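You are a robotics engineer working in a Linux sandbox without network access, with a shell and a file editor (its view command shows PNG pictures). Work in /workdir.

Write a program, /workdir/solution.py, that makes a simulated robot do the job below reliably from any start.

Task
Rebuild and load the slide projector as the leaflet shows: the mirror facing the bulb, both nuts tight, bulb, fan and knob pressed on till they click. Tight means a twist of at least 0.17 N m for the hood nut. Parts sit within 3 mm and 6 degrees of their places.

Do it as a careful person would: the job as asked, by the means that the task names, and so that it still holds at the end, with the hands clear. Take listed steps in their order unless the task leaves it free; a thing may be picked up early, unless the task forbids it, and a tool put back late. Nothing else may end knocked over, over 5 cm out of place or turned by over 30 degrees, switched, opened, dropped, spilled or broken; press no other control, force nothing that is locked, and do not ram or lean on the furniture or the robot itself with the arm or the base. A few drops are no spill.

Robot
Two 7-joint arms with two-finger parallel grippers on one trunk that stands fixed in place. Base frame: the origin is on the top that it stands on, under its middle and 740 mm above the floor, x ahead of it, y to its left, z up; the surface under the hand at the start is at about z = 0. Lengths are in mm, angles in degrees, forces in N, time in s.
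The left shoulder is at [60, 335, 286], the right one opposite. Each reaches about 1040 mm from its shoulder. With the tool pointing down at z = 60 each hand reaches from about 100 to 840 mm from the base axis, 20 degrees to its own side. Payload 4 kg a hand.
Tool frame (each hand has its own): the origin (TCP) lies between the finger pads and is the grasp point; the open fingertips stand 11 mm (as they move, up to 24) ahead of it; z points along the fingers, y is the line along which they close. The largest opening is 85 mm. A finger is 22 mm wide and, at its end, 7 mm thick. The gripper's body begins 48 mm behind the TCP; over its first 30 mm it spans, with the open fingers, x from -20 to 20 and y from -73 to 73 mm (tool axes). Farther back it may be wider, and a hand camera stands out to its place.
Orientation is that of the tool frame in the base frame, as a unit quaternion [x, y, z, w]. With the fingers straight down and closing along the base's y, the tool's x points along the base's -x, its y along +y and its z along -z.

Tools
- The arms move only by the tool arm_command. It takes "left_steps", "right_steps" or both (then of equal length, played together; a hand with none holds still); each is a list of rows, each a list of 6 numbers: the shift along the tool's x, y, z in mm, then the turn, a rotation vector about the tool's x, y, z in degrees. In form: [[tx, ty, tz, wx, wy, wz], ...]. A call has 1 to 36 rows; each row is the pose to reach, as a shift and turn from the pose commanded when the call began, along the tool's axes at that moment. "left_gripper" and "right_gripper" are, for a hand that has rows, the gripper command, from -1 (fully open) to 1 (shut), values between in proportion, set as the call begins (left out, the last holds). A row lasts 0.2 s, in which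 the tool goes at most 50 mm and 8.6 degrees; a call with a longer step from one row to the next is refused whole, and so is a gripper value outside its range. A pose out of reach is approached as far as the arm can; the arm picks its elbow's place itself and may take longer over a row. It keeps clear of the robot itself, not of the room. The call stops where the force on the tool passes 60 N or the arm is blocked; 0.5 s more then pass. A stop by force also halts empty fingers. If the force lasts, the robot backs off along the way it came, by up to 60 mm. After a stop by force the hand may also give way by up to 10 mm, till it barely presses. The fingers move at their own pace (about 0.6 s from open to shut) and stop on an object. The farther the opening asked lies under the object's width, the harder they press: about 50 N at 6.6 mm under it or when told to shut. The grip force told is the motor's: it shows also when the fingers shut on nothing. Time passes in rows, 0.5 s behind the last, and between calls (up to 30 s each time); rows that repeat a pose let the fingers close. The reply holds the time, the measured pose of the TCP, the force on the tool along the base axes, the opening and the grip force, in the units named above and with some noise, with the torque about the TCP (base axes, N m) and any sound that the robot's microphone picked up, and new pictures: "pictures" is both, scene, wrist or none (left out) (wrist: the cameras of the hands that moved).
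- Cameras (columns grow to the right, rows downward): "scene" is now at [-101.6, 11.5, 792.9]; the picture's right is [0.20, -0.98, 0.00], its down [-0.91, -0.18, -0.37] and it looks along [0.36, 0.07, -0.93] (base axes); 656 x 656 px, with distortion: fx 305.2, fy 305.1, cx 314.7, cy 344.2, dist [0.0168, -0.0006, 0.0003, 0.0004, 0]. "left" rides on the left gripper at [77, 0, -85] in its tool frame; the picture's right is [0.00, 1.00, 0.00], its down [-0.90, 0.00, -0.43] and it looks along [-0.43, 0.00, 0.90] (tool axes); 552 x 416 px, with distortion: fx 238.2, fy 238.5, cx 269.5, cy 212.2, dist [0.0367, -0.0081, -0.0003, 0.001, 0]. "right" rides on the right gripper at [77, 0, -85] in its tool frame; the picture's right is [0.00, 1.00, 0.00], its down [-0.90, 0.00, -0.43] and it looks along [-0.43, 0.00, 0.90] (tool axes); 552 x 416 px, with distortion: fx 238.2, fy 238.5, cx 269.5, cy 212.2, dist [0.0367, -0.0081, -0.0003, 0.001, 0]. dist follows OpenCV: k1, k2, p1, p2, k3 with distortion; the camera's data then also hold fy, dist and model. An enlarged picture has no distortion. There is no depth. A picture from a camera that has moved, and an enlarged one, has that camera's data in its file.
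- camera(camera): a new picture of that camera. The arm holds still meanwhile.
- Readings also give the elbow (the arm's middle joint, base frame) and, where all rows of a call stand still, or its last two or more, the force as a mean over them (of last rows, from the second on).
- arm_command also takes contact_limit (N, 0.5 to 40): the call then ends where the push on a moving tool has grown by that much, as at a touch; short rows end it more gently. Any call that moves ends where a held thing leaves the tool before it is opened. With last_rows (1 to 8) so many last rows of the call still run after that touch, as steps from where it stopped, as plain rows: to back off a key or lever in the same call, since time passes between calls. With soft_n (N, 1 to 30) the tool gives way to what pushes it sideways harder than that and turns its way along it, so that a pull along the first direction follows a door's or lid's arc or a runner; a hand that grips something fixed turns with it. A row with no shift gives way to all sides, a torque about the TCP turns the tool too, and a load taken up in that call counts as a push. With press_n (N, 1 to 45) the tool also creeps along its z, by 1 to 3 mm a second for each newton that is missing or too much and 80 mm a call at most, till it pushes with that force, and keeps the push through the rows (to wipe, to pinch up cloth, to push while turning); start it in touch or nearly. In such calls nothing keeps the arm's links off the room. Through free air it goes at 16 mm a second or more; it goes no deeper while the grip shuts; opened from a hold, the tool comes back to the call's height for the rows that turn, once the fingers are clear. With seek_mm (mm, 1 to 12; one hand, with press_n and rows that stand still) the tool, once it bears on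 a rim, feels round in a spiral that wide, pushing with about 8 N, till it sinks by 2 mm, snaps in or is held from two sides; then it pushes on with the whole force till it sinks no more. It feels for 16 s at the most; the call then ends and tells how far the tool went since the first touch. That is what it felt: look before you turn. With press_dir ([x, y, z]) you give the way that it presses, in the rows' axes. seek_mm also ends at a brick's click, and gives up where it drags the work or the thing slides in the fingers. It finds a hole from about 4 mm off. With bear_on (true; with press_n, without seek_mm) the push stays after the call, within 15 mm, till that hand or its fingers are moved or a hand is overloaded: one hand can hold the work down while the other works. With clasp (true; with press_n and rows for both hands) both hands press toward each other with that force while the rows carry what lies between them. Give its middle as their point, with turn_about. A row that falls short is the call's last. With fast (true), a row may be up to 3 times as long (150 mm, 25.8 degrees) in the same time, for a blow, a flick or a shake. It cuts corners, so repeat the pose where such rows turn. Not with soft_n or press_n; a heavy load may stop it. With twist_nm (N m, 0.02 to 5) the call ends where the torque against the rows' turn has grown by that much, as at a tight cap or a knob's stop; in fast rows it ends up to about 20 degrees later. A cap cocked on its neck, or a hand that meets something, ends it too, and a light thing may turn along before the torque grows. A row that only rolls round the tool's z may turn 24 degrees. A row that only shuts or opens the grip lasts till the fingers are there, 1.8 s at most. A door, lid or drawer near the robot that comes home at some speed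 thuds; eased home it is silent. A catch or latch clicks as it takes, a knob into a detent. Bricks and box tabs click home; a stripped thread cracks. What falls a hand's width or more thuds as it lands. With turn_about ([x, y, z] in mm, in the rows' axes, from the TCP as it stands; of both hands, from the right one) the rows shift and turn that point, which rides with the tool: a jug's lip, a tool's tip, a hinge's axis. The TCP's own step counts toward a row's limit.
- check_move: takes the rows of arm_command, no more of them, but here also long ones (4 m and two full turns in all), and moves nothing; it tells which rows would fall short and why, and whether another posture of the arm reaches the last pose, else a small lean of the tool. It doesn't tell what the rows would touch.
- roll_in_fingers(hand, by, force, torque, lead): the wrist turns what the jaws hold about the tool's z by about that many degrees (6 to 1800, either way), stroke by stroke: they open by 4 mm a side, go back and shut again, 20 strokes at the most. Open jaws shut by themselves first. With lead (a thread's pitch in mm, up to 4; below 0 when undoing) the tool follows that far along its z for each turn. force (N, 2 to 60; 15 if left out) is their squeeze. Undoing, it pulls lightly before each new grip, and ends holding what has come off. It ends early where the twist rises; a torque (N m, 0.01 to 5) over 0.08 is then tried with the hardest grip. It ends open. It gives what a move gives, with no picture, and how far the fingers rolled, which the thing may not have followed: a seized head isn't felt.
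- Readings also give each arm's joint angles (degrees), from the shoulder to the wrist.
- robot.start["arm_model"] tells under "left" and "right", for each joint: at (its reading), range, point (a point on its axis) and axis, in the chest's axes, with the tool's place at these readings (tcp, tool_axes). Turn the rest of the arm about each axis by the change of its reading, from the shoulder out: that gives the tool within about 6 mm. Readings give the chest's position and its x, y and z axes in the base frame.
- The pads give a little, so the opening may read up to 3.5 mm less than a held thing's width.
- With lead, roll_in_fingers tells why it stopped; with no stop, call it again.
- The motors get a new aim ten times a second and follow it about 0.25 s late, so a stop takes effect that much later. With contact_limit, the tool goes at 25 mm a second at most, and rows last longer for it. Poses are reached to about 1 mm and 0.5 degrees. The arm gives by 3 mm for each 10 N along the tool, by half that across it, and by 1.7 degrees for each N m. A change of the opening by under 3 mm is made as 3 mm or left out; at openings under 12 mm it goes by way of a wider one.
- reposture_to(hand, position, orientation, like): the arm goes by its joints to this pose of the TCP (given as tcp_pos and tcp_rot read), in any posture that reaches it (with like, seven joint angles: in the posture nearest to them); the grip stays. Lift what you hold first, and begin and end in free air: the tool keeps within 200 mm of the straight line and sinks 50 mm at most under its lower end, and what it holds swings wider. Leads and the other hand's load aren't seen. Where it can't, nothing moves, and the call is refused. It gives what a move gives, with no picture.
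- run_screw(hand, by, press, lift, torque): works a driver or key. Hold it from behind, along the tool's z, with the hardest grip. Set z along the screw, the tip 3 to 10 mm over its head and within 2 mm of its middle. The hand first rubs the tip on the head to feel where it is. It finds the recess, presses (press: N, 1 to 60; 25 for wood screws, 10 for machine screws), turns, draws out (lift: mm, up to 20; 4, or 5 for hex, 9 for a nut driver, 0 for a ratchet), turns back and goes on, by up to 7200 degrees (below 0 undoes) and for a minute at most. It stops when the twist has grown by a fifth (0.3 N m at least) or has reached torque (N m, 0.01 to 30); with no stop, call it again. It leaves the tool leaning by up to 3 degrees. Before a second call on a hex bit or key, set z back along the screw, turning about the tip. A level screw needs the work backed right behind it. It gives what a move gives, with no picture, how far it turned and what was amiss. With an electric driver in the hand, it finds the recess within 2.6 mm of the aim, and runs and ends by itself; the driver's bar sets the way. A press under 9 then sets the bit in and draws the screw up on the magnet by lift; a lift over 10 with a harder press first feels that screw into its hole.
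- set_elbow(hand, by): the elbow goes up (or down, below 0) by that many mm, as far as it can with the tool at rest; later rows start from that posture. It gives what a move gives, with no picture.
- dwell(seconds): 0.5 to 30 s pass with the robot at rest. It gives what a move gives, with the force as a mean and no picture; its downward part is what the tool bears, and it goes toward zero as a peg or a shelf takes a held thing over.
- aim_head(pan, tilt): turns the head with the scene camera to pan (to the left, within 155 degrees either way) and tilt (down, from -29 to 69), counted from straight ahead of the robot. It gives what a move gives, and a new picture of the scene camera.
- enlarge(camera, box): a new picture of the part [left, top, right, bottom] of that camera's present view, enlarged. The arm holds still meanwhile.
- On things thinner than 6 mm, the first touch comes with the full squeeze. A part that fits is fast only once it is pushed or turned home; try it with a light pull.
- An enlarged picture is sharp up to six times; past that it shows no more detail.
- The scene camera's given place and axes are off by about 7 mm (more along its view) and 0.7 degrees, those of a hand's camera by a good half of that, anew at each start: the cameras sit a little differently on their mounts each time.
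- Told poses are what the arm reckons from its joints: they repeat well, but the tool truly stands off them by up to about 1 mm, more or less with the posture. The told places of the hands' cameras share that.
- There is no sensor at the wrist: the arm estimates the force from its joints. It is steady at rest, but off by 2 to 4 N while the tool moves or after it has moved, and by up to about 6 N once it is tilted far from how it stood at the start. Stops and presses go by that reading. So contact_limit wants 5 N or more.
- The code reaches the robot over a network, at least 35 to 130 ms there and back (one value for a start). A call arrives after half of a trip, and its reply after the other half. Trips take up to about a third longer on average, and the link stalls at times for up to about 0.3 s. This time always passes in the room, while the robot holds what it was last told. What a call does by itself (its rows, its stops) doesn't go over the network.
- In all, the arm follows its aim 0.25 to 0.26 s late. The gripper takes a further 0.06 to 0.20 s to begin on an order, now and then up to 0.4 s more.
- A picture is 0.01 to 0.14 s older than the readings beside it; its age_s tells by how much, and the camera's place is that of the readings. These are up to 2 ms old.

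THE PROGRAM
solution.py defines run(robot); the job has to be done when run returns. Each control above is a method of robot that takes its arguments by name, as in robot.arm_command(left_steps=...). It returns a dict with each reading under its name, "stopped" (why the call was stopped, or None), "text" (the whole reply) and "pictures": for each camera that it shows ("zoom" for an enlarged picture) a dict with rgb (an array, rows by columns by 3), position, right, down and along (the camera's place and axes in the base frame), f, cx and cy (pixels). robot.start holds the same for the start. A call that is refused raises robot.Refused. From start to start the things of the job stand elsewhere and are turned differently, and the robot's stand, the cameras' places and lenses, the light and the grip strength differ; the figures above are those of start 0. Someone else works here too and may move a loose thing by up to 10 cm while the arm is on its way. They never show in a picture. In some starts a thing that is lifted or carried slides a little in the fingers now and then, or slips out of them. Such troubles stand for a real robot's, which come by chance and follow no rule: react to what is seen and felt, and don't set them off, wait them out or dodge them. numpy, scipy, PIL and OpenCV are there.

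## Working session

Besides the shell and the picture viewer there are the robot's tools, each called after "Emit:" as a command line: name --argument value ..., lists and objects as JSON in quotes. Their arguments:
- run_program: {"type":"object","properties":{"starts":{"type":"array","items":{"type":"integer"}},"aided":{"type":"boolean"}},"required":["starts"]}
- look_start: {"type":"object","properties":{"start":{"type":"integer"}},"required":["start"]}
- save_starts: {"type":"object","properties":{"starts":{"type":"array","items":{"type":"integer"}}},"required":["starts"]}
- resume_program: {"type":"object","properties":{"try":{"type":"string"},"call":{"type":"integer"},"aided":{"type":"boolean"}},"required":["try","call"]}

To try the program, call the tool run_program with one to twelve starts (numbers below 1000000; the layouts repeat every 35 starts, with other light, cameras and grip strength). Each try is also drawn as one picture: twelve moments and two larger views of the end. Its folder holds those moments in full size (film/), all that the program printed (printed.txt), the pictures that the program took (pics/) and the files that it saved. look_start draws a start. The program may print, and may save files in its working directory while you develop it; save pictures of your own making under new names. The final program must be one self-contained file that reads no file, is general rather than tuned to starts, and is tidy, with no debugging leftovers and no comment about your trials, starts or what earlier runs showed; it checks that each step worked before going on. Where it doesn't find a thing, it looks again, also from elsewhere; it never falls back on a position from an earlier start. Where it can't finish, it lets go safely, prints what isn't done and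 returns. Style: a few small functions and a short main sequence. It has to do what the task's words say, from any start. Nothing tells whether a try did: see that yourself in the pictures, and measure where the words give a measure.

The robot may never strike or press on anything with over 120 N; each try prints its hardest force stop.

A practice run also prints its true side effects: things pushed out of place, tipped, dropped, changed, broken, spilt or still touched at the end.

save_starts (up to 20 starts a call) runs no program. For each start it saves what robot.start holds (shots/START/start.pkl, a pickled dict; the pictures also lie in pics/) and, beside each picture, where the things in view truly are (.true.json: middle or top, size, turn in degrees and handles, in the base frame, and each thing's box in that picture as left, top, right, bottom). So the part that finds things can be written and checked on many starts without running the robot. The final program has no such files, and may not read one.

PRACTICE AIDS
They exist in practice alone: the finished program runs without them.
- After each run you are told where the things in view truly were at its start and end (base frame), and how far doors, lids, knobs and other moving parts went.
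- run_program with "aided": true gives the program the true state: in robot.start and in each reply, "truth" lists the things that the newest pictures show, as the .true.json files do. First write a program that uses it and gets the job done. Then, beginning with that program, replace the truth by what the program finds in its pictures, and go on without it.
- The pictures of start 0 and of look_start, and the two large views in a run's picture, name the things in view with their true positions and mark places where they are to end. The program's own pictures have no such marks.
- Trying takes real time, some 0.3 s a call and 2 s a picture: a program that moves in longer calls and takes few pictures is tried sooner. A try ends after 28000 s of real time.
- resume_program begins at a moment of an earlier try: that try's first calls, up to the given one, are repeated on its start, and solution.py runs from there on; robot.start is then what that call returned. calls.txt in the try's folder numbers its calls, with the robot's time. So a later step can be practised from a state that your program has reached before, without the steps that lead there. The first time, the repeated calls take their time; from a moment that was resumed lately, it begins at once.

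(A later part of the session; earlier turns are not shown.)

```bash
cd /workdir && cat src/f_job.py
```

```text
# ---------------------------------------------------------------- looking

NUDGES = [shift(*nudge) for nudge in [(0, 0), *3.6 * circle(6), *2 * circle(6)[:, ::-1]]]


class Lookout:
    """The two arms, moving their cameras over the table."""

    def __init__(self, robot):
        self.arms, self.table = (Arm(robot, 'left', 1), Arm(robot, 'right', -1)), Table()

    def load(self, arm):
        return [thing for thing in self.table.known() if thing.base is arm]

    def go(self, arm, goal, **options):
        """Swing one arm to goal, or as near above it as is clear, with the other one out of its way."""
        relief = self.table.relief(self.arms)
        for each in self.arms:
            if each is not arm or arm.twisted(110) and not self.load(arm):
                each.park(relief)
        load = [apply(part.local, np.r_[part.shape.corners, part.shape.scatter(600)[0]]) for part in self.load(arm)]
        arm.swing(goal, relief, load, min([45] + [part.pace for part in self.load(arm)]), **options)

    def survey(self):
        """Pictures of the whole table from both hands, from slightly different places each time."""
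        pictures = []
        for arm in self.arms:
            own = []
            for x, y, yaw in ((380, 450, 90), (380, 30, 90), (330, 200, 0)):
                tool = down(180 + yaw * arm.side, 9)
                eye = [x, y * arm.side, 500] + RANDOM.uniform(-25, 25, 3) * [1, 1, 0]
                self.go(arm, at(eye - apply(tool, CAMERA[:3, 3]), tool), opening=85)
                own += [arm.enlarge([left, 0, left + 331, 250]) for left in (0, 221)]
            if arm.mat is None:
                arm.mat = mat_tone(own)
            pictures += own
        return pictures

    def views(self, arm, point, distance, turns, tilts, relief):
        """Reachable poses from which the camera sees point above the fingers, each with its strain."""
        way, found = point - shoulder(arm.side), []
        for turned, tilt in itertools.product(turns, tilts):
            tool = down(np.degrees(np.arctan2(way[1], way[0])) + 180 + turned, tilt)
            tool = at(point - apply(tool @ CAMERA, [0, -.34 * distance, .94 * distance]), tool)
            strain = arm.strain(tool, 85, relief)
            if strain < np.inf and relief.clearance(apply(tool, hand_points(85)), 15) > 15:
                sight = np.linspace(point, apply(tool, CAMERA[:3, 3]), 60)[5:]
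                found.append((strain + 5 * (relief.clearance(sight, 0) < 0), tool))
        return found

    def look_round(self, point, distance, but=()):
        """Pictures of what lies round a point, from three sides."""
        relief = self.table.relief([*self.arms, *but])
        choices = {arm: self.views(arm, point, distance, range(-120, 121, 30), (-30, -15, 0, 15, 30), relief) for arm in self.arms}
        arm = max(choices, key=lambda arm: sum(1 / 9 + (strain < 6) for strain, _ in choices[arm]) + 6 * (arm.off(arm.rest) > 20))
        if len(choices[arm]) < 3:
            return self.look_round(point, distance + 50, but) if distance < 420 else self.survey()
        pictures, seen = [], [np.array([0, 0, -9])]
        for _ in range(3):
            _, tool = max(choices[arm], key=lambda view: min(.7, *(norm(view[1][:3, 2] - way) for way in seen))
                          - view[0] / 25 - arm.off(view[1]) / 1000)
            self.go(arm, tool, opening=85)
            pictures.append(arm.enlarge([104, 0, 435, 250]))
            seen.append(tool[:3, 2])
        return pictures

    def calibrate(self, arm):
        """Find how the camera sits on its hand, from views all round the projector's body. Tells whether that worked."""
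        body, pictures, relief = self.table.body, [], self.table.relief([])
        for turned, distance, tilt in ((-100, 400, 10), (-100, 250, -10), (0, 330, 25), (0, 250, 0), (100, 250, 10), (100, 400, -10)):
            views = self.views(arm, apply(body.pose, [0, 0, 50]), distance, [turned], [tilt, -tilt, tilt + 15, tilt - 15], relief)
            for _, tool in views[:1]:
                self.go(arm, tool)
                pictures.append(arm.enlarge([104, 0, 435, 250]))
        share, eye, pose = best(fit_camera(body.pose @ flip, pictures) for flip in EITHER_WAY)
        log('calibrate', arm.name, len(pictures), share, untwist(inv(CAMERA) @ eye), pose)  #dev
        if share > .45 and len(pictures) > 2:
            arm.eye = eye
            body.put(pose)
        return arm.eye is eye

    def get_ready(self):
        """Calibrate the cameras and find all things."""
        table = self.table
        for arm in self.arms:
            arm.reposture(arm.rest)
        for _ in range(3):
            pictures = self.survey()
            table.measure_mat(pictures)
            for thing in (table.body, table.leaflet):
                thing.put(table.find(thing, pictures)[1])
            if all(self.calibrate(arm) for arm in self.arms[::-1]):
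                break
        else:
            raise Trouble('the projector is not clearly seen')
        table.take_stock(pictures, table.loose[1:])
        for thing in table.loose:
            if thing.local is None:
                self.locate(thing, pictures, needed=bool(thing.grips) or thing in table.racks)
        for thing in (table.mirror, table.hood):
            self.locate(thing, trust=0)

    def locate(self, thing, overview=None, trust=TRUST, needed=True):
        """Find a thing anew, by a close look where it should be or where a look at the whole table shows it."""
        aim, distance = None if thing.local is None else thing.middle, 230 + np.ptp(thing.shape.corners) / 2
        for least in (.8, .7, .7, .6, .5):
            pictures = self.look_round(aim, distance, [thing]) if aim is not None else overview or self.survey()
            merit, pose = self.table.find(thing, pictures, bool(thing.grips))
            seen, overview = apply(pose, thing.shape.corners.mean(0)), None
            away = np.inf if aim is None else norm(seen - aim)
            log('locate', thing.name, merit, away, pose, pictures=pictures, shape=thing.shape, pose=pose)  #dev
            if away < 90 and self.table.accept(thing, merit, pose, pictures, least, trust):
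                return
            aim = seen if merit > .55 or merit > .3 and away > 15 else None
        if needed:
            raise Trouble(f'the {thing.name} is not to be seen', thing)

    def refit(self, thing, picture):
        """Correct the pose of a thing by a picture from close by."""
        self.table.expect([picture], [thing])
        shape = self.table.figure(thing)
        merit, pose = best(judge(shape, nudge @ thing.pose, [picture], [4, 4, .5, .1, .1, 6], (6, 4, 3, 2, 1.5, 1)) for nudge in NUDGES[:7])
        log('refit', thing.name, merit, pose[:3, 3] - thing.pose[:3, 3], untwist(pose @ inv(thing.pose))[3:], picture=picture, shape=shape, pose=pose)  #dev
        if merit < .5:
            raise Trouble(f'the {thing.name} is not where it was', thing)
        thing.put(pose, thing.base)

    def pin(self, thing, pictures, rise=1):
        """Correct the pose of the body, the magazine or a rack by close pictures, first with all that is joined to it."""
        root = thing.base or thing
        self.table.expect(pictures, [root])
        start, figure = at([*root.pose[:2, 3], 0], root.pose), self.table.figure(root)
        fits = [level(figure, start @ nudge, pictures, rise) for nudge in NUDGES]
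        merit, pose = best((share - norm((pose - start)[:3, 3]) / 30, pose) for share, pose in fits)
        log('there', root.name, merit, untwist(inv(start) @ pose)[[0, 1, 2, 5]])  #dev
        if merit < .25:
            raise Trouble(f'the {root.name} is not where it was', root)
        root.put(pose)
        if thing.base:
            thing.local = self.table.seats[thing].local
        for picture in pictures:
            picture.expect([other.shape.moved(other.pose) for other in self.table.known() if other is not thing])
        share, pose = level(thing.shape, thing.pose, pictures, rise)
        log('pin', thing.name, share, untwist(inv(thing.pose) @ pose)[[0, 1, 2, 5]], pictures=pictures, shape=thing.shape, pose=pose)  #dev
        thing.put(pose, thing.base)

    def sight(self, arm, grip, part, seat):
        """See how the part sits in the fingers, where it may have slid or turned, and where its seat is."""
        grip.check(arm.opening)
        picture = arm.enlarge([117, 105, 422, 335])
        self.table.expect([picture], [part])
        merit, pose = fit_held(part, arm.pose @ shift(z=fingertip(grip.width) - 5), picture)
        log('held', part.name, merit, untwist(inv(arm.pose) @ pose @ inv(part.local)), picture=picture, shape=part.shape, pose=pose)  #dev
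        if merit < .38:
            raise Trouble('it does not show in the fingers')
        part.put(pose, arm)
        truth(part, arm)  #dev
        if seat.base:
            self.pin(seat.base, [picture], 1 if seat.upright else .03)

    def inspect(self, arm, part):
        """See that a part just let go is in its seat."""
        self.go(arm, shift(z=25) @ arm.pose)
        picture = arm.enlarge([117, 80, 422, 310])
        self.table.expect([picture], [part])
        merit, _ = judge(part.shape, part.pose, [picture], [1, 1, 1, .5, .5, .5], (2, 1.5, 1, .7))
        log('inspect', part.name, merit, (_ - part.pose)[:3, 3], picture=picture, shape=part.shape, pose=_)  #dev
        truth(part, arm)  #dev
        if merit < .5:
            raise Trouble(f'the {part.name} does not show in its place', self.table.body)


def fit_held(part, pads, picture):
    """The merit and the pose of the best match for a part between the pads, looking farther afield if need be."""
    def fit(x, z, turned, doubt):
        start = twist([x, 0, z, 0, turned, 0]) @ held
        step, share = align(part.shape, [picture], lambda step, picture: picture.view @ pads @ twist(step) @ start,
                            [1.5, .5, 1.5, 1, 3, 1], (2, 1.5, 1, .7))
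        pose, change = pads @ twist(step) @ start, untwist(twist(step) @ start @ inv(held))
        doubt += norm(change / np.repeat([80, 250], 3))
        return share + likeness(part.shape, pose[None], [picture], 300, True)[0] / 2 - doubt, pose

    held = inv(pads) @ part.pose
    fits = [fit(*-pads[2, [0, 2]] * slid, turned, .1 * bool(turned)) for slid in (0, 2.5, 5, 8, 11) for turned in (0, 6, -6, 13, -13)]
    if best(fits)[0] < .85:
        fits += [fit(*change, .15) for change in RANDOM.normal(size=(200, 3)) * [6, 6, 18]]
    return best(fits)


def fit_camera(pose, pictures):
    """The share of edges found, the camera's pose on its hand and the body's pose that explain pictures of the body."""
    eye = CAMERA
    for shape, reaches in ((BASE + FITTINGS, (20, 14, 10, 7, 5, 3)), (FITTINGS, (3, 2, 1.5, 1.2, 1.2))):
        x, share = align(shape, pictures, lambda x, picture: inv(picture.tool @ eye @ twist(x[:6])) @ pose @ twist([*x[6:9], 0, 0, x[9]]),
                         [3, 3, 10, .5, .5, .5, 10, 10, 1, 3], reaches)
        eye, pose = eye @ twist(x[:6]), pose @ twist([*x[6:9], 0, 0, x[9]])
    return share, eye, pose


# ---------------------------------------------------------------- taking and placing

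DETOUR, HOPELESS = 5, 60
PUSHES = grips(0, 20, (0, 22), (0, 15, -15), range(0, 360, 30))
RIM_PUSHES = [grip for tilt, rim in ((90, 35), (102, 40), (115, 44))
              for grip in grips(30, 6, (rim, rim + 22), both_ways(tilt), range(0, 360, 90))]


class Fitter(Lookout):
    """The two arms, putting parts in their seats."""

    def __init__(self, robot):
        super().__init__(robot)
        self.misses, self.source = Counter(), None

    def strains(self, part, pose, relief, spare):
        """For each arm, grip and spin, the strain of holding the part at pose with the fingers open by spare."""
        return np.array([[[arm.strain(pose @ spin @ grip.tool, grip.opening(spare), relief) for spin in part.spins]
                          for grip in part.grips] for arm in self.arms])

    def plan(self, part):
        """The first leg of a part's easiest way to its seat, if there is one: arm, grip, seat to go to and the spin at both ends."""
        relief, home = self.table.relief([part]), self.table.seats[part]
        seats, gaps = [home], [home.short] if home.upright else [home.short, home.entry]
        costs = np.array([[grip.cost + 3 * self.misses[arm, grip] ** 2 for grip in part.grips] for arm in self.arms])
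        first = self.strains(part, part.pose, relief, WIDE) + costs[..., None]
        onward = np.max([self.strains(part, home.pose(gap), relief, LOOSE) for gap in gaps], 0, keepdims=True)
        if onward.min() > HOPELESS:
            raise Trouble(f'the place of the {part.name} is out of reach', home.base)
        if first.min() < HOPELESS and (first.min(2) + onward[0].min(2)).min() > DETOUR + 5:
            seats += self.table.stops(part, relief)
            there = np.array([self.strains(part, stop.pose(), relief, WIDE) for stop in seats[1:]]).reshape(-1, *first.shape)
            for _ in range(3):
                further = (there.min(3) + costs + onward.min((0, 3))).min((1, 2))
                onward = np.r_[onward[:1], there + DETOUR + further[:, None, None, None]]
        total = first.min(2) + onward.min(3)
        seat, arm, grip = np.unravel_index(total.argmin(), total.shape)
        log('plan', part.name, total.min(), first[arm, grip].min(), self.arms[arm].name, grip, seat and (getattr(seats[seat].base, 'name', ''), untwist(seats[seat].pose()).round()))  #dev
        if total.min() < HOPELESS:
            return (self.arms[arm], part.grips[grip], seats[seat],
                    part.spins[first[arm, grip].argmin()], part.spins[onward[seat, arm, grip].argmin()])

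    def take(self, arm, grip, part, spin):
        """Look closely at a part, and pick it up."""
        self.go(arm, part.pose @ spin @ grip.tool @ shift(z=-100), opening=grip.opening(WIDE))
        root = part.base if part.base in self.table.racks else part
        self.refit(root, arm.look(apply(root.pose, self.table.figure(root).corners)))
        tool = part.pose @ spin @ grip.tool
        self.go(arm, above(tool, 25))
        arm.creep(above(tool, 25))
        if arm.feel(tool, 8, 5) and arm.off(tool) > 3:
            raise Trouble(f'the fingers met something beside the {part.name}', root)
        arm.grip(0)
        if not grip.holds(arm.opening):
            raise Trouble(f'the {part.name} is not in the fingers', root)
        seat, base, pose = self.table.seats[part], part.base, part.pose
        held, self.source = inv(arm.pose) @ pose @ spin, arm.pose
        part.base, part.local = arm, shift(y=-(held @ grip.tool)[1, 3]) @ held
        if arm.feel((shift(*seat.way * seat.entry) if base is seat.base else shift(z=30)) @ arm.pose, 14, 3):
            part.fast = True
            arm.move(self.source)
            self.let_go(arm, part, grip.opening(LOOSE), pose, base)
            raise Trouble(f'the {part.name} is stuck', self.table.body)

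    def insert(self, arm, grip, part, seat, spin):
        """Bring the held part to a seat by sight and lead it in, aiming a little aside if it doesn't go."""
        def tool(gap, aside=0):
            return seat.pose(gap) @ spin @ inv(part.local) @ shift(x=aside)

        entry, end, clicks = seat.entry, seat.short * seat.upright, arm.clicks
        self.go(arm, shift(z=35) @ tool(entry))
        self.sight(arm, grip, part, seat)
        for aside in (0, 1.3, -1.3):
            turned = norm(untwist(grip.tool @ part.local)[3:])
            if turned > 10 and arm.strain(tool(seat.short), grip.opening(LOOSE), self.table.relief([part])) == np.inf:
                raise Trouble('it has turned too far in the fingers')
            arm.creep(shift(z=10) @ tool(entry))
            self.sight(arm, grip, part, seat)
            arm.creep(tool(entry, aside))
            sank = self.lead_in(arm, grip, part, seat, tool(seat.short - seat.force * seat.upright, aside))
            gap, part.fast = seat.gap(part.pose), seat.finish == 'click' and arm.clicks > clicks
            log('gap', part.name, gap, (inv(seat.pose()) @ part.pose)[:3, 3], part.fast)  #dev
            entered = end - 7 < gap < (seat.entered if sank else end + 2) and norm((part.pose - seat.pose(gap))[:3, 3]) < 6
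            if part.fast or entered or arm.feel(shift(*seat.way * (entry - gap)) @ arm.pose, 14, 5):
                return self.let_go(arm, part, grip.opening(LOOSE), seat.landing(gap), seat.base)
        raise Trouble(f'the {part.name} does not go in', *filter(None, [seat.base]))

    def lead_in(self, arm, grip, part, seat, goal):
        """Move the held part toward goal, feeling round if it keeps landing on a rim. Tells whether it sank into its seat."""
        for _ in range(2):
            arm.feel(goal, seat.force)
            grip.check(arm.opening)
            if seat.gap(part.pose) < seat.entered - 1:
                return True
        return arm.seek(-seat.way)

    def let_go(self, arm, part, opening, pose, base=None):
        part.put(pose, base)
        arm.grip(opening)
        arm.reach(above(arm.pose, 45), step=8)

    def carry(self, part):
        """Take a part to its seat, or to a stop on its way there."""
        leg = self.plan(part)
        if leg is None:
            return self.drag(part)
        arm, grip, seat, spin, last_spin = leg
        self.misses[arm, grip] += 1
        self.take(arm, grip, part, spin)
        self.insert(arm, grip, part, seat, last_spin)
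        self.misses[arm, grip] -= 1
        if seat.base is None:
            self.locate(part)
        elif seat.holds(part) and not part.fast:
            self.inspect(arm, part)

    def easiest(self, part, frames, ways):
        """The arm and the first pose of its tool for the least awkward of these grips, given in a frame that moves with the part."""
        relief = self.table.relief([part])
        costs = {arm: (arm.off(arm.rest) < 20) + 4 * self.misses[arm, part] ** 2 for arm in self.arms}
        options = [(max(arm.strain(frame @ grip.tool, grip.opening(WIDE), relief) for frame in frames) + costs[arm],
                    arm, frames[0] @ grip.tool) for arm in self.arms for grip in ways]
        strain, arm, tool = min(options, key=lambda option: option[0])
        if strain == np.inf:
            raise Trouble(f'the {part.name} is out of reach', self.table.body)
        self.misses[arm, part] += 1
        return arm, tool

    def drag(self, part):
        """Draw a loose part that can't be taken where it lies to a better spot close by, with shut fingers on its top."""
        def awkward(way):
            blocked = min(relief.clearance(points + way[:3, 3] * share, 0) for share in (.3, .6, 1)) < -2
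            strain = self.strains(part, way @ part.pose, relief, WIDE).min() + arm.strain(way @ tool, 0, relief)
            there = apply(way, points)[:, :2]
            room = min(relief.room(there).min(), 60, np.min([there - self.table.low, self.table.high - there]) - 50)
            return 100 * blocked + min(strain, HOPELESS) - min(room / 10, 2 * room) + RANDOM.uniform(0, 8)

        self.misses.clear()
        if part.base is not None:
            raise Trouble(f'the {part.name} is out of reach', self.table.body)
        relief, points = self.table.relief([part]), apply(part.pose, part.shape.scatter(400)[0])
        top = max(points, key=lambda point: point[2] - norm((point - part.middle)[:2]) / 3)
        arm, tool = self.easiest(part, [at(top)], grips(0, 5, (0, 22), LEANS, range(0, 360, 30)))
        way = min((shift(*way) for way in 45 * circle(12)), key=awkward)
        log('drag', part.name, arm.name, tool, way)  #dev
        self.go(arm, shift(z=15) @ tool, opening=0)
        arm.feel(shift(z=-15) @ tool, 6)
        arm.move(way @ arm.pose, step=3, press_n=6, press_dir=(-arm.pose[2, :3]).tolist())
        arm.reach(shift(z=60) @ arm.pose, step=8)
        self.locate(part)

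    def press(self, part):
        """Push a part home with shut fingers, harder each time till it clicks or is there."""
        seat = self.table.seats[part]
        arm, tool = self.easiest(part, [part.pose @ shift(z=part.shape.corners[:, 2].max())], PUSHES)
        before, clicks = seat.gap(part.pose), arm.clicks
        self.go(arm, shift(z=60) @ tool, opening=0)
        arm.creep(shift(z=16) @ tool)
        for force, step in ((16, 2), (30, 2), (40, 5))[:3 if seat.finish else 1]:
            arm.feel(shift(z=-before - force) @ tool, force, step)
            gap = before + (arm.pose - tool)[2, 3]
            log('press', force, gap, arm.clicks - clicks)  #dev
            if arm.clicks > clicks or gap < 1.5 and seat.finish != 'click':
                break
        part.fast = arm.clicks > clicks or abs(gap) < 2 and seat.finish != 'click'
        part.put(seat.pose(gap * (gap > 2 and not part.fast)), seat.base)
        arm.reach(shift(z=30) @ tool, step=10)
        if gap < -5 or not seat.holds(part):
            raise Trouble(f'the {part.name} does not go home', self.table.body)

    def slide(self, lens):
        """Push the lens on into its tube till it bears, with a finger at each side of its rim."""
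        seat = self.table.seats[lens]
        start = seat.gap(lens.pose) + 6
        try:
            arm, tool = self.easiest(lens, [seat.pose(start), seat.pose()], RIM_PUSHES)
        except Trouble:  # with little room in front of the lens, the fingers come down closer to it
            start -= 3
            arm, tool = self.easiest(lens, [seat.pose(start), seat.pose()], RIM_PUSHES)
        self.go(arm, shift(z=40) @ tool, opening=30)
        arm.creep(shift(z=40) @ tool, tool)
        bears = arm.feel(shift(*seat.way * -(start + 18)) @ tool, 9)
        gap = start + (arm.pose - tool)[:3, 3] @ seat.way
        lens.fast = bool(bears) and abs(gap) < 5
        log('slide', start, gap, arm.name, tool[:3, 2] @ seat.way, tool[2, 1])  #dev
        lens.put(seat.pose(0 if lens.fast else max(gap, 0)), seat.base)
        arm.reach(*(shift(*seat.way * 5 + [0, 0, rise]) @ arm.pose for rise in (0, 45)), step=8)
        if gap < -5:
            raise Trouble('the lens was not where the fingers pushed', seat.base)

    def tighten(self, nut):
        """Run a nut down its stud till it is tight, centring the hand anew for each spell of turning."""
        seat = self.table.seats[nut]
        arm, tool = self.easiest(nut, [seat.pose()], grips(24.5, 11, (6.5, 30), [0], range(0, 360, 15)))
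        gap, start = seat.gap(nut.pose), shift(z=20) @ tool
        self.go(arm, start, opening=34)
        arm.creep(start)
        for _ in range(5):
            arm.creep(at(tool[:3, 3], arm.pose))
            arm.call('roll_in_fingers', hand=arm.name, by=1800, force=15, torque=.24, lead=PITCH)
            gap -= arm.reply['fingers rolled'] / 360 * PITCH
            if arm.reply['stopped']:
                break
        log('tighten', gap, arm.reply['stopped'])  #dev
        nut.fast = 'torque asked' in str(arm.reply['stopped']) and gap < 3
        nut.put(seat.pose(0 if nut.fast else max(gap, 0)), seat.base)
        arm.reach(shift(z=30) @ arm.pose, step=8)
        if not nut.fast:
            raise Trouble(f'the {nut.name} is not tight')

    def free_hands(self):
        """Set down what a hand still holds where it came from, and raise both hands."""
        for arm in self.arms:
            for part in self.load(arm):
                if arm.opening > 1:
                    with suppress(Trouble):
                        self.go(arm, self.source)
                    with suppress(Trouble):
                        arm.feel(at([*arm.pose[:2, 3], 0], arm.pose), 8)
                part.put(shift(z=-self.table.relief([part]).clearance(apply(part.pose, part.shape.corners), 0)) @ part.pose)
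            if arm.off(arm.rest) > 20:
                arm.grip(min(max(arm.opening + 7, 12.5), 85))
                arm.move(shift(z=np.clip(220 - arm.pose[2, 3], 1, 150)) @ arm.pose, step=15)

    def install(self, *parts):
        for part in parts:
            self.bring_home(part)

    def bring_home(self, part, doubtful=()):
        """Bring a part into its seat for good, looking again and trying anew after each mishap."""
        seat, presses = self.table.seats[part], 0
        for _ in range(20):
            try:
                if doubtful:
                    self.free_hands()
                    for thing in dict.fromkeys(doubtful):
                        self.locate(thing)
                    doubtful = ()
                if seat.holds(part):
                    return
                if part.base is not seat.base or presses == 2:
                    presses = 0
                    self.carry(part)
                elif seat.finish == 'twist':
                    self.tighten(part)
                else:
                    presses += 1
                    (self.slide if seat.finish == 'slide' else self.press)(part)
            except Trouble as trouble:
                print(f'{part.name}: {trouble}')
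                log('trouble', part.name, trouble, [thing.name for thing in trouble.things])  #dev
                doubtful = *trouble.things, part
        raise Trouble(f'the {part.name} is not in its place')

    def review(self, *parts):
        """Look over parts that were put in, and put right what has come out or stands the wrong way round."""
        for _ in range(2):
            pictures = self.look_round(np.mean([part.middle for part in parts], 0), 280)
            with suppress(Trouble):
                self.pin(self.table.seats[parts[-1]].base, pictures)
            doubtful = [part for part in parts if not self.table.confirm(part, pictures)]
            log('review', [part.name for part in doubtful], pictures=pictures)  #dev
            if not doubtful:
                return
            for part in doubtful:
                self.bring_home(part, [self.table.body, part])

    def stand_down(self):
        with suppress(Trouble):
            self.free_hands()
        for arm in self.arms:
            with suppress(Trouble):
                arm.park(self.table.relief(self.arms))
```

```bash
cd /workdir && cat src/c_vision.py | sed -n 1,270p; grep -n "def confirm" -A25 src/*.py | head -60
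```

```text
# ---------------------------------------------------------------- pictures

CAMERA = shift(77, 0, -85) @ turn(y=-25.55) @ turn(z=90)
RANDOM = np.random.default_rng(0)
PAINTS = {  # mean and spread of brightness, warmth and greenness, counted from the blue mat's
    'any': (0, 99, 0, 99, 0, 99), 'mat': (-.1, .5, 0, .1, 0, .04),
    'beige': (.15, .4, .5, .06, .03, .03), 'paper': (.2, .6, .45, .08, .02, .04),
    'grey': (-.35, .35, .31, .06, -.01, .03), 'pale': (0, .3, .32, .06, 0, .03), 'black': (-1.1, .45, .35, .2, -.01, .05),
    'white': (.3, .45, .44, .12, 0, .04), 'cream': (.5, .3, .47, .08, .03, .03), 'steel': (.25, .55, .37, .12, 0, .03),
    'wood': (-.4, .45, 1, .17, .04, .05), 'brass': (0, .8, 1.3, .55, .3, .14), 'orange': (-.5, .6, 1.8, .35, .03, .1),
    'green': (-.6, .6, .45, .25, .38, .16), 'red': (-.6, .6, 1.35, .25, -.28, .12),
    'blue': (-.5, .6, -.4, .25, -.08, .08), 'yellow': (-.2, .6, 1.7, .35, .42, .14), 'glare': (.85, .3, .45, .2, .05, .08),
    'sky': (-.1, .6, -.1, .3, 0, .08), 'hill': (-1.2, .6, .6, .3, .2, .15), 'dull': (-1.2, .45, .55, .3, 0, .06),
    'shine': (0, 99, 0, 99, 0, 99)}


def paint_numbers(paints):
    return np.array([list(PAINTS).index(paint) for paint in paints], int)


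def tones(rgb):
    """Brightness, warmth and greenness of colours."""
    return np.log(rgb + 6) @ np.float32([[1 / 3, 1, -.5], [1 / 3, 0, 1], [1 / 3, -1, -.5]])


def mat_tone(pictures):
    """The tone of the mat, the bluest thing in pictures of the table."""
    seen = np.vstack([tones(picture.rgb[::8, ::8]).reshape(-1, 3) for picture in pictures])
    return np.median(seen[seen[:, 1] < np.percentile(seen[:, 1], 35)], 0)


class Picture:
    """An enlarged picture of a hand camera, with the state of the hand that carried it."""

    def __init__(self, data, arm):
        self.arm, self.f, self.centre = arm, data['f'], np.array([data['cx'], data['cy']])
        self.rgb = cv2.GaussianBlur(data['rgb'].astype(np.float32), (0, 0), .8)
        axes = np.eye(4)
        axes[:3, :3] = Rotation.from_matrix(np.transpose([data['right'], data['down'], data['along']])).as_matrix()
        self.tool = at(arm.pose[:3, 3], axes @ inv(CAMERA))
        self.fingers = union(block(*box, 'any') for box in hand_boxes(arm.opening)[[0, 1, 2, 4, 5, 6]] + [-1, 1] * 3)
        self.expect([])

    @property
    def view(self):
        """From the base frame to the camera's."""
        return inv(self.tool @ self.arm.eye)

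    @cached_property
    def fits(self):
        """How well each paint fits each pixel, from 0 to 255."""
        seen = tones(self.rgb) - self.arm.mat
        seen[..., 0] = np.maximum(seen[..., 0], -1.3)
        fits = {name: np.uint8(255 * np.exp(-np.square((seen - paint[::2]) / paint[1::2]) @ np.float32([.3] * 3)))
                for name, paint in zip(PAINTS, np.float32(list(PAINTS.values())))}
        fits['brass'], fits['shine'] = np.maximum(fits['brass'], fits['glare'] // 5 * 4), 255 - fits['dull']
        return np.array(list(fits.values()))

    def fit(self, paints):
        return self.fits[paint_numbers(paints)].max(0) / np.float32(255)

    def explained(self, row, column, paint=None):
        """How well a paint, else the expected one, fits at these pixels, from 0 to 1."""
        return self.fits[self.paint[row, column] if paint is None else paint, row, column] / np.float32(255)

    def surprise(self, paints, size):
        """How much better than what was expected these paints fit in a spot of some size round each pixel."""
        better = np.maximum(self.fit(paints) - self.explained(*np.indices(self.paint.shape, sparse=True)), 0)
        blur = size * self.f / inv(self.view)[2, 3] / 4
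        return cv2.GaussianBlur(better, (0, 0), blur) - cv2.GaussianBlur(better, (0, 0), 2.5 * blur) / 2

    def pixels(self, points):
        return points[..., :2] / np.maximum(points[..., 2:], 1) * self.f + self.centre

    def inside(self, pixels):
        height, width = self.rgb.shape[:2]
        return (pixels[..., 0] > 2) & (pixels[..., 1] > 2) & (pixels[..., 0] < width - 3) & (pixels[..., 1] < height - 3)

    def lookup(self, points):
        """The rows and columns of points in the camera's frame, and whether they are in free sight."""
        pixels = self.pixels(points)
        inside = self.inside(pixels)
        column, row = np.moveaxis((pixels * inside[..., None] + .5).astype(int), -1, 0)
        return row, column, inside & (points[..., 2] < self.depth[row, column] + 2)

    def expect(self, shapes):
        """Draw the depth and the paint that the fingers and these shapes in the base frame should show."""
        size = np.array(self.rgb.shape[1::-1])
        self.depth, self.paint = np.full(size[::-1], 1e4, np.float32), np.zeros(size[::-1], np.uint8)
        seen = union([self.fingers.moved(self.tool), *shapes]).moved(self.view)
        corners, distance = self.pixels(seen.quads), (seen.normals * seen.quads[:, 0]).sum(1)
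        low, high = np.clip(corners.min(1), 0, size).astype(int), np.clip(corners.max(1) + 2, 0, size).astype(int)
        for i in np.flatnonzero((distance < -.1) & (high > low).all(1) & (seen.quads[..., 2].min(1) > 5)):
            area = np.s_[low[i, 1]:high[i, 1], low[i, 0]:high[i, 0]]
            row, column = np.ogrid[area]
            slope = seen.normals[i] @ [[1, 0, -self.centre[0]], [0, 1, -self.centre[1]], [0, 0, self.f]]
            depth = distance[i] * self.f / np.minimum(slope[0] * column + slope[1] * row + slope[2], -1e-6)
            mask = cv2.fillConvexPoly(np.zeros(depth.shape, np.uint8), np.int32((corners[i] - low[i]) * 16), 1, shift=4)
            mask = (mask > 0) & (depth < self.depth[area])
            self.depth[area][mask], self.paint[area][mask] = depth[mask], list(PAINTS).index(seen.paints[i])


def hidden(points, shape):
    """Which points the shape hides from a camera at the origin."""
    depth = (shape.normals * shape.quads[:, 0]).sum(1)
    quads, normals, depth = shape.quads[depth < 0], shape.normals[depth < 0], depth[depth < 0]
    behind = (1 - depth / np.minimum(points @ normals.T, -1e-9)) * norm(points, axis=1)[:, None] > .4
    for i in range(4):
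        behind &= points @ np.cross(quads[:, i], quads[:, i - 3]).T <= 1e-7
    return behind.any(1)


def outline(picture, shape, T):
    """Points on the edges of shape that show when it is at T in the camera's frame, and the normals there."""
    seen = shape.moved(T)
    facing = -(seen.sides * seen.edges[:, :1]).sum(2) / norm(seen.edges[:, :1], axis=2)
    shows = (facing.prod(1) < 0) | shape.marked & (facing.min(1) > .06)
    edges = seen.edges[shows & (seen.edges[:, :, 2].min(1) > 20)]
    ends = picture.pixels(edges)
    run = ends[:, 1] - ends[:, 0]
    length = np.r_[0, np.cumsum(norm(run, axis=1))]
    marks = np.arange(2, length[-1], 5)
    edge = np.searchsorted(length, marks) - 1
    share = ((marks - length[edge]) / np.diff(length)[edge])[:, None]
    points = edges[edge, 0] * (1 - share) + edges[edge, 1] * share
    keep = np.flatnonzero(picture.lookup(points)[2])
    keep = keep[~hidden(points[keep], seen)]
    run = run[edge[keep]]
    return apply(inv(T), points[keep]), run[:, ::-1] * [1, -1] / norm(run, axis=1, keepdims=True)


def nearest_edges(picture, pixels, across, reach):
    """How far across from each pixel the picture has an edge, and how clear that edge is."""
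    steps = np.arange(-reach - 1.5, reach + 1.6, .5)
    line = pixels[:, None] + across[:, None] * steps[:, None]
    along = across[:, None, ::-1] * [1.5, -1.5]
    colours = sum(cv2.remap(picture.rgb, (line + k * along).astype(np.float32), None, cv2.INTER_LINEAR,
                            borderMode=cv2.BORDER_REPLICATE) for k in (-1, 0, 1)) / 3
    slope = norm(colours[:, 4:] - colours[:, :-4], axis=2)
    before, here, after = slope[:, :-2], slope[:, 1:-1], slope[:, 2:]
    merit = (here > before) * (here >= after) * np.sqrt(here) * np.exp(-(steps[3:-3] / reach) ** 2)
    best = np.arange(len(pixels)), merit.argmax(1)
    offset = steps[3:-3][best[1]] + .25 * (before - after)[best] / np.minimum((before - 2 * here + after)[best], -1e-6)
    return offset, np.clip((here[best] - 5) / 12, 0, 1) * (merit[best] > 0)


def align(shape, pictures, place, spread, reaches):
    """Fit the edges of shape to the pictures.

    place(x, picture) is the shape's pose in the camera's frame, for parameters x that lie within about
    spread of zero. reaches are the distances in mm to look for edges, round by round. Gives x and
    the share of the outline that was found.
    """
    x, prior = np.zeros(len(spread)), np.diag(1. / np.square(spread))
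    for reach in reaches:
        rows = []
        for picture in pictures:
            points, across = outline(picture, shape, place(x, picture))
            if len(points):
                seen = apply(place(x, picture), points)
                pixels = picture.pixels(seen)
                span = np.clip(reach * picture.f / np.median(seen[:, 2]), 2, 30)
                slopes = [((picture.pixels(apply(place(x + step, picture), points)) - pixels) * across).sum(1) * 1e3
                          for step in np.eye(len(x)) * 1e-3]
                rows.append(np.c_[(*slopes, *nearest_edges(picture, pixels, across, span), [span] * len(points))])
        if not rows:
            return x, 0
        rows = np.vstack(rows)
        J, (offset, clear, span), step = rows[:, :-3], rows[:, -3:].T, 0 * x
        for k in range(8):
            weight = clear / (1 + ((offset - J @ step) / (span * (.25 + .5 ** (k + 1)))) ** 2) ** 2 / 4
            step = np.linalg.solve(J.T @ (J * weight[:, None]) + prior, J.T @ (weight * offset) - prior @ x)
        x = x + step
    return x, (clear * (abs(offset - J @ step) < span / 2)).sum() / (len(clear) + 8)


def likeness(shape, poses, pictures, count, exact=False):
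    """For each pose, how much better the shape there explains the pictures' colours than what was expected."""
    points, normals, paints = shape.scatter(count)
    points, normals, paints = (a[paints != 'any'] for a in (np.float32(points), np.float32(normals), paints))
    paints = paint_numbers(paints)
    gain, weight = np.zeros((2, len(poses)))
    for picture in pictures:
        T = np.float32(picture.view @ poses)
        near = np.flatnonzero(picture.inside(picture.pixels(T[:, :3, :3] @ points.mean(0) + T[:, :3, 3])) | (len(T) < 999))
        R = T[near, :3, :3].transpose(0, 2, 1)
        seen = points @ R + T[near, None, :3, 3]
        row, column, free = picture.lookup(seen)
        if exact:
            free &= [~hidden(S, shape.moved(U)) for S, U in zip(seen, T)]
        facing = np.maximum(-(normals @ R * seen).sum(2) / np.maximum(seen[..., 2], 1), 0) * free
        better = (picture.explained(row, column, paints) - picture.explained(row, column)) * (picture.paint[row, column] > 0)
        gain[near] += (facing * better).sum(1)
        weight[near] += facing.sum(1)
    return gain / (weight + .05 * len(points) * min(len(pictures), 3))


def spill(shape, poses, pictures):
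    """For each pose, how much of what lies just outside the shape's outline is not as expected."""
    compass = np.array([(np.cos(a), np.sin(a)) for a in np.arange(.1, 6.3, np.pi / 6)])
    odd, total = np.zeros((2, len(poses)))
    for picture in pictures:
        T = picture.view @ poses
        seen = shape.corners @ T[:, :3, :3].transpose(0, 2, 1) + T[:, None, :3, 3]
        rim = np.take_along_axis(seen, (picture.pixels(seen) @ compass.T).argmax(1)[..., None], 1)
        row, column, free = picture.lookup(rim + np.c_[compass * 4, [0] * len(compass)])
        odd += (free * (1 - picture.explained(row, column))).sum(1)
        total += free.sum(1)
    return (odd + 1) / (total + 2)


def jitter(poses, middle, spread):
    """The poses, shifted and turned at random about the shape's middle along the base's axes."""
    steps = RANDOM.normal(size=(len(poses), 6)) * spread
    R = Rotation.from_rotvec(steps[:, 3:], degrees=True).as_matrix() @ poses[:, :3, :3]
    poses = poses.copy()
    poses[:, :3, 3] += steps[:, :3] + (poses[:, :3, :3] - R) @ middle
    poses[:, :3, :3] = R
    return poses


def distinct(poses, rating, middle, gap, count):
    """The best poses, leaving out near copies of better ones."""
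    places, best, left = poses[:, :3, :3] @ middle + poses[:, :3, 3], [], np.argsort(-rating)
    while len(left) and len(best) < count:
        best.append(left[0])
        turned = norm(poses[left, :3, :3] - poses[left[0], :3, :3], axis=(1, 2)) > 1
        left = left[turned | (norm(places[left] - places[left[0]], axis=1) > gap)]
    return poses[best]


def search(shape, seeds, pictures, spread):
    """The likeliest few poses of shape, bred from the seeds by steps of about spread."""
    middle = shape.corners.mean(0)
    for count, keep in ((16, 15000), (80, 900)):
        if len(seeds) > keep:
            parts = np.array_split(seeds, len(seeds) * count // 99999 + 1)
            seeds = seeds[np.argsort(-np.concatenate([likeness(shape, part, pictures, count) for part in parts]))[:keep]]

    def rate(poses):
        return likeness(shape, poses, pictures, 400) - spill(shape, poses, pictures) / 2

    poses = np.float64(distinct(seeds, rate(seeds), middle, 4 * spread[0], 10))
    for scale in (1, 1, .6, .6, .3, .3, .15):
        brood = jitter(np.repeat(poses, 30, 0), middle, np.multiply(spread, scale))
        brood[::30] = poses
        rating = rate(brood).reshape(-1, 30)
        poses = brood[np.arange(0, len(brood), 30) + rating.argmax(1)]
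    return distinct(poses, rating.max(1), middle, 2 * spread[0], 4)


def vote(points, pictures, measure):
    """What the image measure(picture) tells of each point, on the whole, in the pictures that show it."""
    total, count = np.zeros((2, *points.shape[:-1]))
    for picture in pictures:
        row, column, free = picture.lookup(apply(picture.view, points))
        total += free * measure(picture)[row, column]
        count += free
    return total / (count + 1)


def grid(low, high, step, z=0):
    x, y = np.meshgrid(np.arange(low[0], high[0], step), np.arange(low[1], high[1], step), indexing='ij')
    return np.stack([x, y, np.full(x.shape, z)], -1)
src/d_things.py:296:    def confirm(self, part, pictures):
src/d_things.py-297-        """Whether the pictures show a part in its seat, the right way round."""
src/d_things.py-298-        self.expect(pictures, [part])
src/d_things.py-299-        seat = self.seats[part]
src/d_things.py-300-        merit, pose = judge(self.figure(part), part.pose, pictures, [1.5, 1.5, 1.5, .5, .5, .5], (3, 2, 1.5, 1, 1))
src/d_things.py-301-        log('confirm', part.name, merit, seat.gap(pose))  #dev
src/d_things.py-302-        if merit > .5 and part is self.mirror:
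src/d_things.py-303-            self.settle(part, part.pose, pictures, TRUST / 2)
src/d_things.py-304-        return merit > .5 and seat.gap(pose) < 2 and seat.holds(part)
src/d_things.py-305-
src/d_things.py-306-    def sort_plates(self, rack, pictures):
src/d_things.py-307-        """Tell by their colours which plate stands in which slot of a rack."""
src/d_things.py-308-        plates, slots, height = self.racks[rack]
src/d_things.py-309-        places = rack.pose @ np.array([shift(x, 0, height) for x in slots])
src/d_things.py-310-        self.expect(pictures, plates)
src/d_things.py-311-        rims = [patch(plate.shape.corners[:, 0].max() - .5, 20, plate.shape.paints[len(plate.shape.paints) // 2])
src/d_things.py-312-                .moved(shift(z=plate.shape.corners[:, 2].max())) for plate in plates]
src/d_things.py-313-        rating = [likeness(rim, places, pictures, 40) for rim in rims]
src/d_things.py-314-        for plate, slot in zip(plates, linear_sum_assignment(rating, maximize=True)[1]):
src/d_things.py-315-            plate.put(places[slot], rack)
src/d_things.py-316-
src/d_things.py-317-    def take_stock(self, pictures, things):
src/d_things.py-318-        """Find these things on the table, the clearest first."""
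src/d_things.py-319-        matches = {}
src/d_things.py-320-        for thing in things:
src/d_things.py-321-            matches[thing] = self.find(thing, pictures)
```

```bash
cd /workdir && cat src/e_arms.py src/g_main.py; cat build.py
```

```text
# ---------------------------------------------------------------- the arms

class Arm:
    """One arm, with its gripper and its camera."""

    def __init__(self, robot, name, side):
        self.robot, self.name, self.side, self.eye, self.mat = robot, name, side, CAMERA, None
        self.rest = at([300, 600 * side, 400], down(180 + 48 * side))
        self.clicks, self.barred = 0, []
        self.read(robot.start)

    def read(self, reply):
        position, rotation, self.opening, self.angles = (
            np.array(reply[f'{self.name}_{key}']) for key in ('tcp_pos', 'tcp_rot', 'opening', 'joint angles'))
        self.pose, self.reply = shift(*position), reply
        self.pose[:3, :3] = Rotation.from_quat(rotation).as_matrix()
        self.clicks += any(line.startswith('heard') and ('snap' in line or 'click' in line) for line in reply['text'].splitlines())

    def call(self, control, **arguments):
        try:
            self.read(getattr(self.robot, control)(**arguments))
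        except self.robot.Refused as refusal:
            raise Trouble(f'{control} was refused: {refusal}')

    def reposture(self, pose):
        self.call('reposture_to', hand=self.name, position=pose[:3, 3].tolist(), like=joints(self.side, pose).clip(-170, 170).tolist(),
                  orientation=Rotation.from_matrix(pose[:3, :3]).as_quat().tolist())

    def rows(self, rows, opening=None, **options):
        """Play rows. Gives the reason if they were stopped."""
        if opening is not None:
            options[f'{self.name}_gripper'] = float(np.clip(1 - opening / 42.5, -1, 1))
        self.call('arm_command', **{f'{self.name}_steps': np.array(rows).tolist()}, **options)
        if 'left the tool' in str(self.reply['stopped']):
            raise Trouble('it slipped out of the fingers')
        return self.reply['stopped']

    def move(self, *poses, step=45, **options):
        """Go through poses on straight lines, sinking slowly near the table. Gives the reason if the arm stopped on the way."""
        path = [self.pose]
        for pose in poses:
            start, way = path[-1], untwist(inv(path[-1]) @ pose)
            count = int(max(norm(way[:3]) / step, norm(way[3:]) / 8, (start - pose)[2, 3] / 12 * (pose[2, 3] < 220))) + 1
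            path += [start @ twist(way * (i + 1) / count) for i in range(count)]
        for i in range(1, len(path), 35):
            rows = [untwist(inv(self.pose) @ pose) for pose in path[i:i + 35]]
            if self.rows(rows + rows[-1:], **options):
                return self.reply['stopped']
            if self.off(path[i:i + 35][-1]) > 8:
                self.barred.append(path[-1])
                return 'it fell short'

    def off(self, pose):
        """How far the tool is from pose, in mm or degrees."""
        return abs(untwist(inv(pose) @ self.pose)).max()

    def reach(self, *poses, **options):
        """Like move, where nothing should be in the way."""
        reason = self.move(*poses, **options)
        if reason:
            raise Trouble(f'the {self.name} arm did not get there: {reason}')

    def creep(self, *poses):
        """Like reach, slowly, among things."""
        self.reach(*poses, step=8, contact_limit=10)

    def feel(self, pose, force, step=2):
        """Go toward pose in one call, till the push has grown by force. Tells whether it did."""
        return self.move(pose, step=max(step, norm(pose[:3, 3] - self.pose[:3, 3]) / 34), contact_limit=force)

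    def seek(self, way):
        """Feel round for the hole under a part that bears on a rim, and push it in along way. Tells whether it sank."""
        return 'it sank' in str(self.rows([np.zeros(6)] * 2, press_n=11, seek_mm=4, press_dir=(way @ self.pose[:3, :3]).tolist()))

    def grip(self, opening):
        self.rows([np.zeros(6)] * 3, opening)

    def raise_elbow(self):
        sag = UPPER_ARM * np.diff(np.cos(np.radians([self.angles[1], joints(self.side, self.pose)[1]])))[0]
        if sag > 25:
            self.call('set_elbow', hand=self.name, by=float(sag - 4))

    def route(self, goal, relief, points, step):
        """Poses that take points of the hand straight up, then low over all things to goal, or as near above it as is clear."""
        def clear(T):
            return T[2, 3] + max(15 - relief.clearance(apply(T, points), 15), 0)

        ends = [at([*T[:2, 3], clear(T)], T) for T in (self.pose, goal)]
        angles = np.array([joints(self.side, T)[4:] for T in ends])
        angles[0, 2] += 360 * round((self.angles[6] - angles[0, 2]) / 360)
        x, y, z = (np.array(ends)[:, :3, 3] - shoulder(self.side)).T
        count = 3 * int(max(1.15 * norm(np.diff([x, y, z])) / step, np.ptp(angles, axis=0).max() / 7)) + 4
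        angles = np.linspace(*angles.clip([-90, 12, -170], [90, 114, 170]), count)
        heading, radius, z = np.linspace(*np.c_[np.arctan2(y, x), np.hypot(x, y), z], count).T
        sweep = np.linspace(-.5, .5, count) * min(np.ptp(heading), 2.5)
        radius = np.maximum(radius * np.cos(sweep[0]) / np.cos(sweep), np.minimum(radius, 330))
        places, end = np.c_[radius * np.cos(heading), radius * np.sin(heading), z] + shoulder(self.side), ends[1][:3, 3]
        for _ in range(3):
            heights = maximum_filter1d([clear(tool_at(self.side, *pair)) for pair in zip(places, angles)], 7)
            places[:, 2] = np.minimum(np.maximum.accumulate(heights), np.maximum.accumulate(heights[::-1])[::-1])
            last = tool_at(self.side, end, angles[-1])
            end = end + [0, 0, clear(last) - last[2, 3]]
        path = [tool_at(self.side, *pair) for pair in (*zip(places[::3], angles[::3]), (end, angles[-1]))]
        return np.array_split([ends[0], *path], int(np.ptp(angles, axis=0).max() / 60) + 1)

    def swing(self, goal, relief, load=(), step=45, **options):
        """Follow the route to goal, piece by piece, since the elbow sinks aside as the wrist turns."""
        points = np.vstack([hand_points(int(max(self.opening, options.get('opening', 0)))), *load])
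        for piece in self.route(goal, relief, points, step):
            self.raise_elbow()
            way = [self.pose, *piece]
            reason = self.move(*piece, step=step, **options)
            if reason:
                self.move(*way[max(np.argmin([self.off(pose) for pose in way]) - 1, 0)::-1], step=step)
                raise Trouble(f'the {self.name} arm did not get there: {reason}')
        self.raise_elbow()

    def twisted(self, limit):
        """Whether the upper arm or the wrist has wound away from its usual posture by more than limit."""
        return abs(self.angles - joints(self.side, self.pose))[[2, 4, 5, 6]].max() > limit

    def park(self, relief):
        """Go to the resting place, into the usual posture; by the joints, from higher up, if there is no other way."""
        if self.off(self.rest) > 20:
            try:
                self.swing(self.rest, relief)
            except Trouble:
                self.move(at([*self.pose[:2, 3], 350], self.pose))
        if self.off(self.rest) > 20 or self.twisted(45):
            self.reposture(self.rest)

    def enlarge(self, box):
        return Picture(self.robot.enlarge(camera=self.name, box=[int(side) for side in box])['pictures']['zoom'], self)

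    def look(self, points):
        """An enlarged picture that shows these points."""
        seen = apply(inv(self.pose @ self.eye), points)
        pixels = seen[:, :2] / np.maximum(seen[:, 2:], 1) * 238 + [270, 212]
        size = np.array([552, 416])
        half = size / 2 * np.clip((np.ptp(pixels, axis=0) / size).max() + .08, .25, .8)
        middle = np.clip((pixels.min(0) + pixels.max(0)) / 2, half, size - half)
        return self.enlarge([*(middle - half), *(middle + half)])

    def strain(self, tool, opening, relief):
        """How awkward it is to lower the hand to this pose; infinite where it can't be done."""
        if abs(tool[2, 1]) > .6 or tool[2, 2] > -.35 or tool[2, 3] - abs(tool[2, 1]) * opening / 2 < 0:
            return np.inf
        own, hand = shoulder(self.side)[:2], np.linspace(*apply(tool, [[0, 0, -HAND], [0, 0, -90]])[:, :2], 10)
        links, camera = np.r_[np.linspace(own, hand[0], 30), hand], apply(tool, [[45, 0, -100]])[:, :2]
        room = min(norm(links - MAST, axis=1).min() - 85, norm(hand - own, axis=1).min() - 120,
                   norm(np.r_[links, links - 100 * tool[:2, 2], camera] - own * [1, -1], axis=1).min() - 125)
        if room < -25 or not 252 < norm(wrist(self.side, tool)) < 727:
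            return np.inf
        points = apply(tool, hand_points(int(opening)))
        tight = sum(relief.clearance(points, margin) < -1.5 for margin in relief.MARGINS)
        if tight == len(relief.MARGINS):
            return np.inf
        raised = shift(z=max(60, 30 - relief.clearance(points, 19))) @ tool
        spans = [norm(wrist(self.side, T)) for T in (tool, raised)]
        swivel, bend, roll = np.transpose([joints(self.side, T)[4:] for T in (tool, raised)])
        bent = (np.sin(np.radians(bend)) * np.cos(np.radians(swivel))).min()
        if max(spans) > 727 or bent < .1 or bend.max() > 114:
            return np.inf
        lean = np.degrees(np.arccos(min(-tool[2, 2], 1)))
        failures = sum(norm((tool - pose)[:3] / [1.2, 1.2, 1.2, 200]) < 1 for pose in self.barred)
        return ((0, .5, 1.5, 4, 8)[tight] + lean / 40 + lean ** 2 / 900 + 12 * abs(tool[2, 1]) + 5 * failures
                + max(abs(roll[0]) - 100, 0) / 15 + abs(roll[0]) / 200 + 30 * (abs(roll).max() > 166) + 12 * max(.35 - bent, 0)
                + max(60 - room, 0) / 15 + max(-room, 0) / 2 + max(280 - min(spans), 0) / 30 + max(max(spans) - 680, 0) / 30)


# ---------------------------------------------------------------- the job

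def rebuild(fitter):
    """The leaflet's steps, in their order."""
    table = fitter.table
    fitter.install(table.fan, table.bulb, table.mirror)
    fitter.review(table.mirror)
    fitter.install(*table.optics)
    fitter.review(*table.optics)
    fitter.install(table.hood, *table.nuts, table.knob, table.lens, table.magazine)
    table.magazine.spins = STILL  # with slides in it, its way round counts
    fitter.install(*table.slides)
    fitter.review(table.magazine, *table.slides)
    fitter.review(table.knob, table.lens)


def run(robot):
    fitter = Fitter(robot)
    try:
        fitter.get_ready()
        rebuild(fitter)
    except Trouble as trouble:
        left = [part.name for part, seat in fitter.table.seats.items() if not seat.holds(part)]
        print(f'Stopped, as {trouble}. Not done: {", ".join(left)}.')
    fitter.stand_down()
import sys,glob,re
# build.py final | build.py dev [extra.py]
src=''.join(open(f).read() for f in sorted(glob.glob('/workdir/src/[a-y]_*.py')))
if sys.argv[1]=='final':
    src=''.join(l for l in src.splitlines(True) if not l.rstrip().endswith('#dev'))
else:
    src+=open('/workdir/src/z_dev.py').read()
    for f in sys.argv[2:]: src+='\n\n'+open(f).read()
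open('/workdir/solution.py','w').write(src)
compile(src,'solution.py','exec'); print(len(src.splitlines()),'lines')
```

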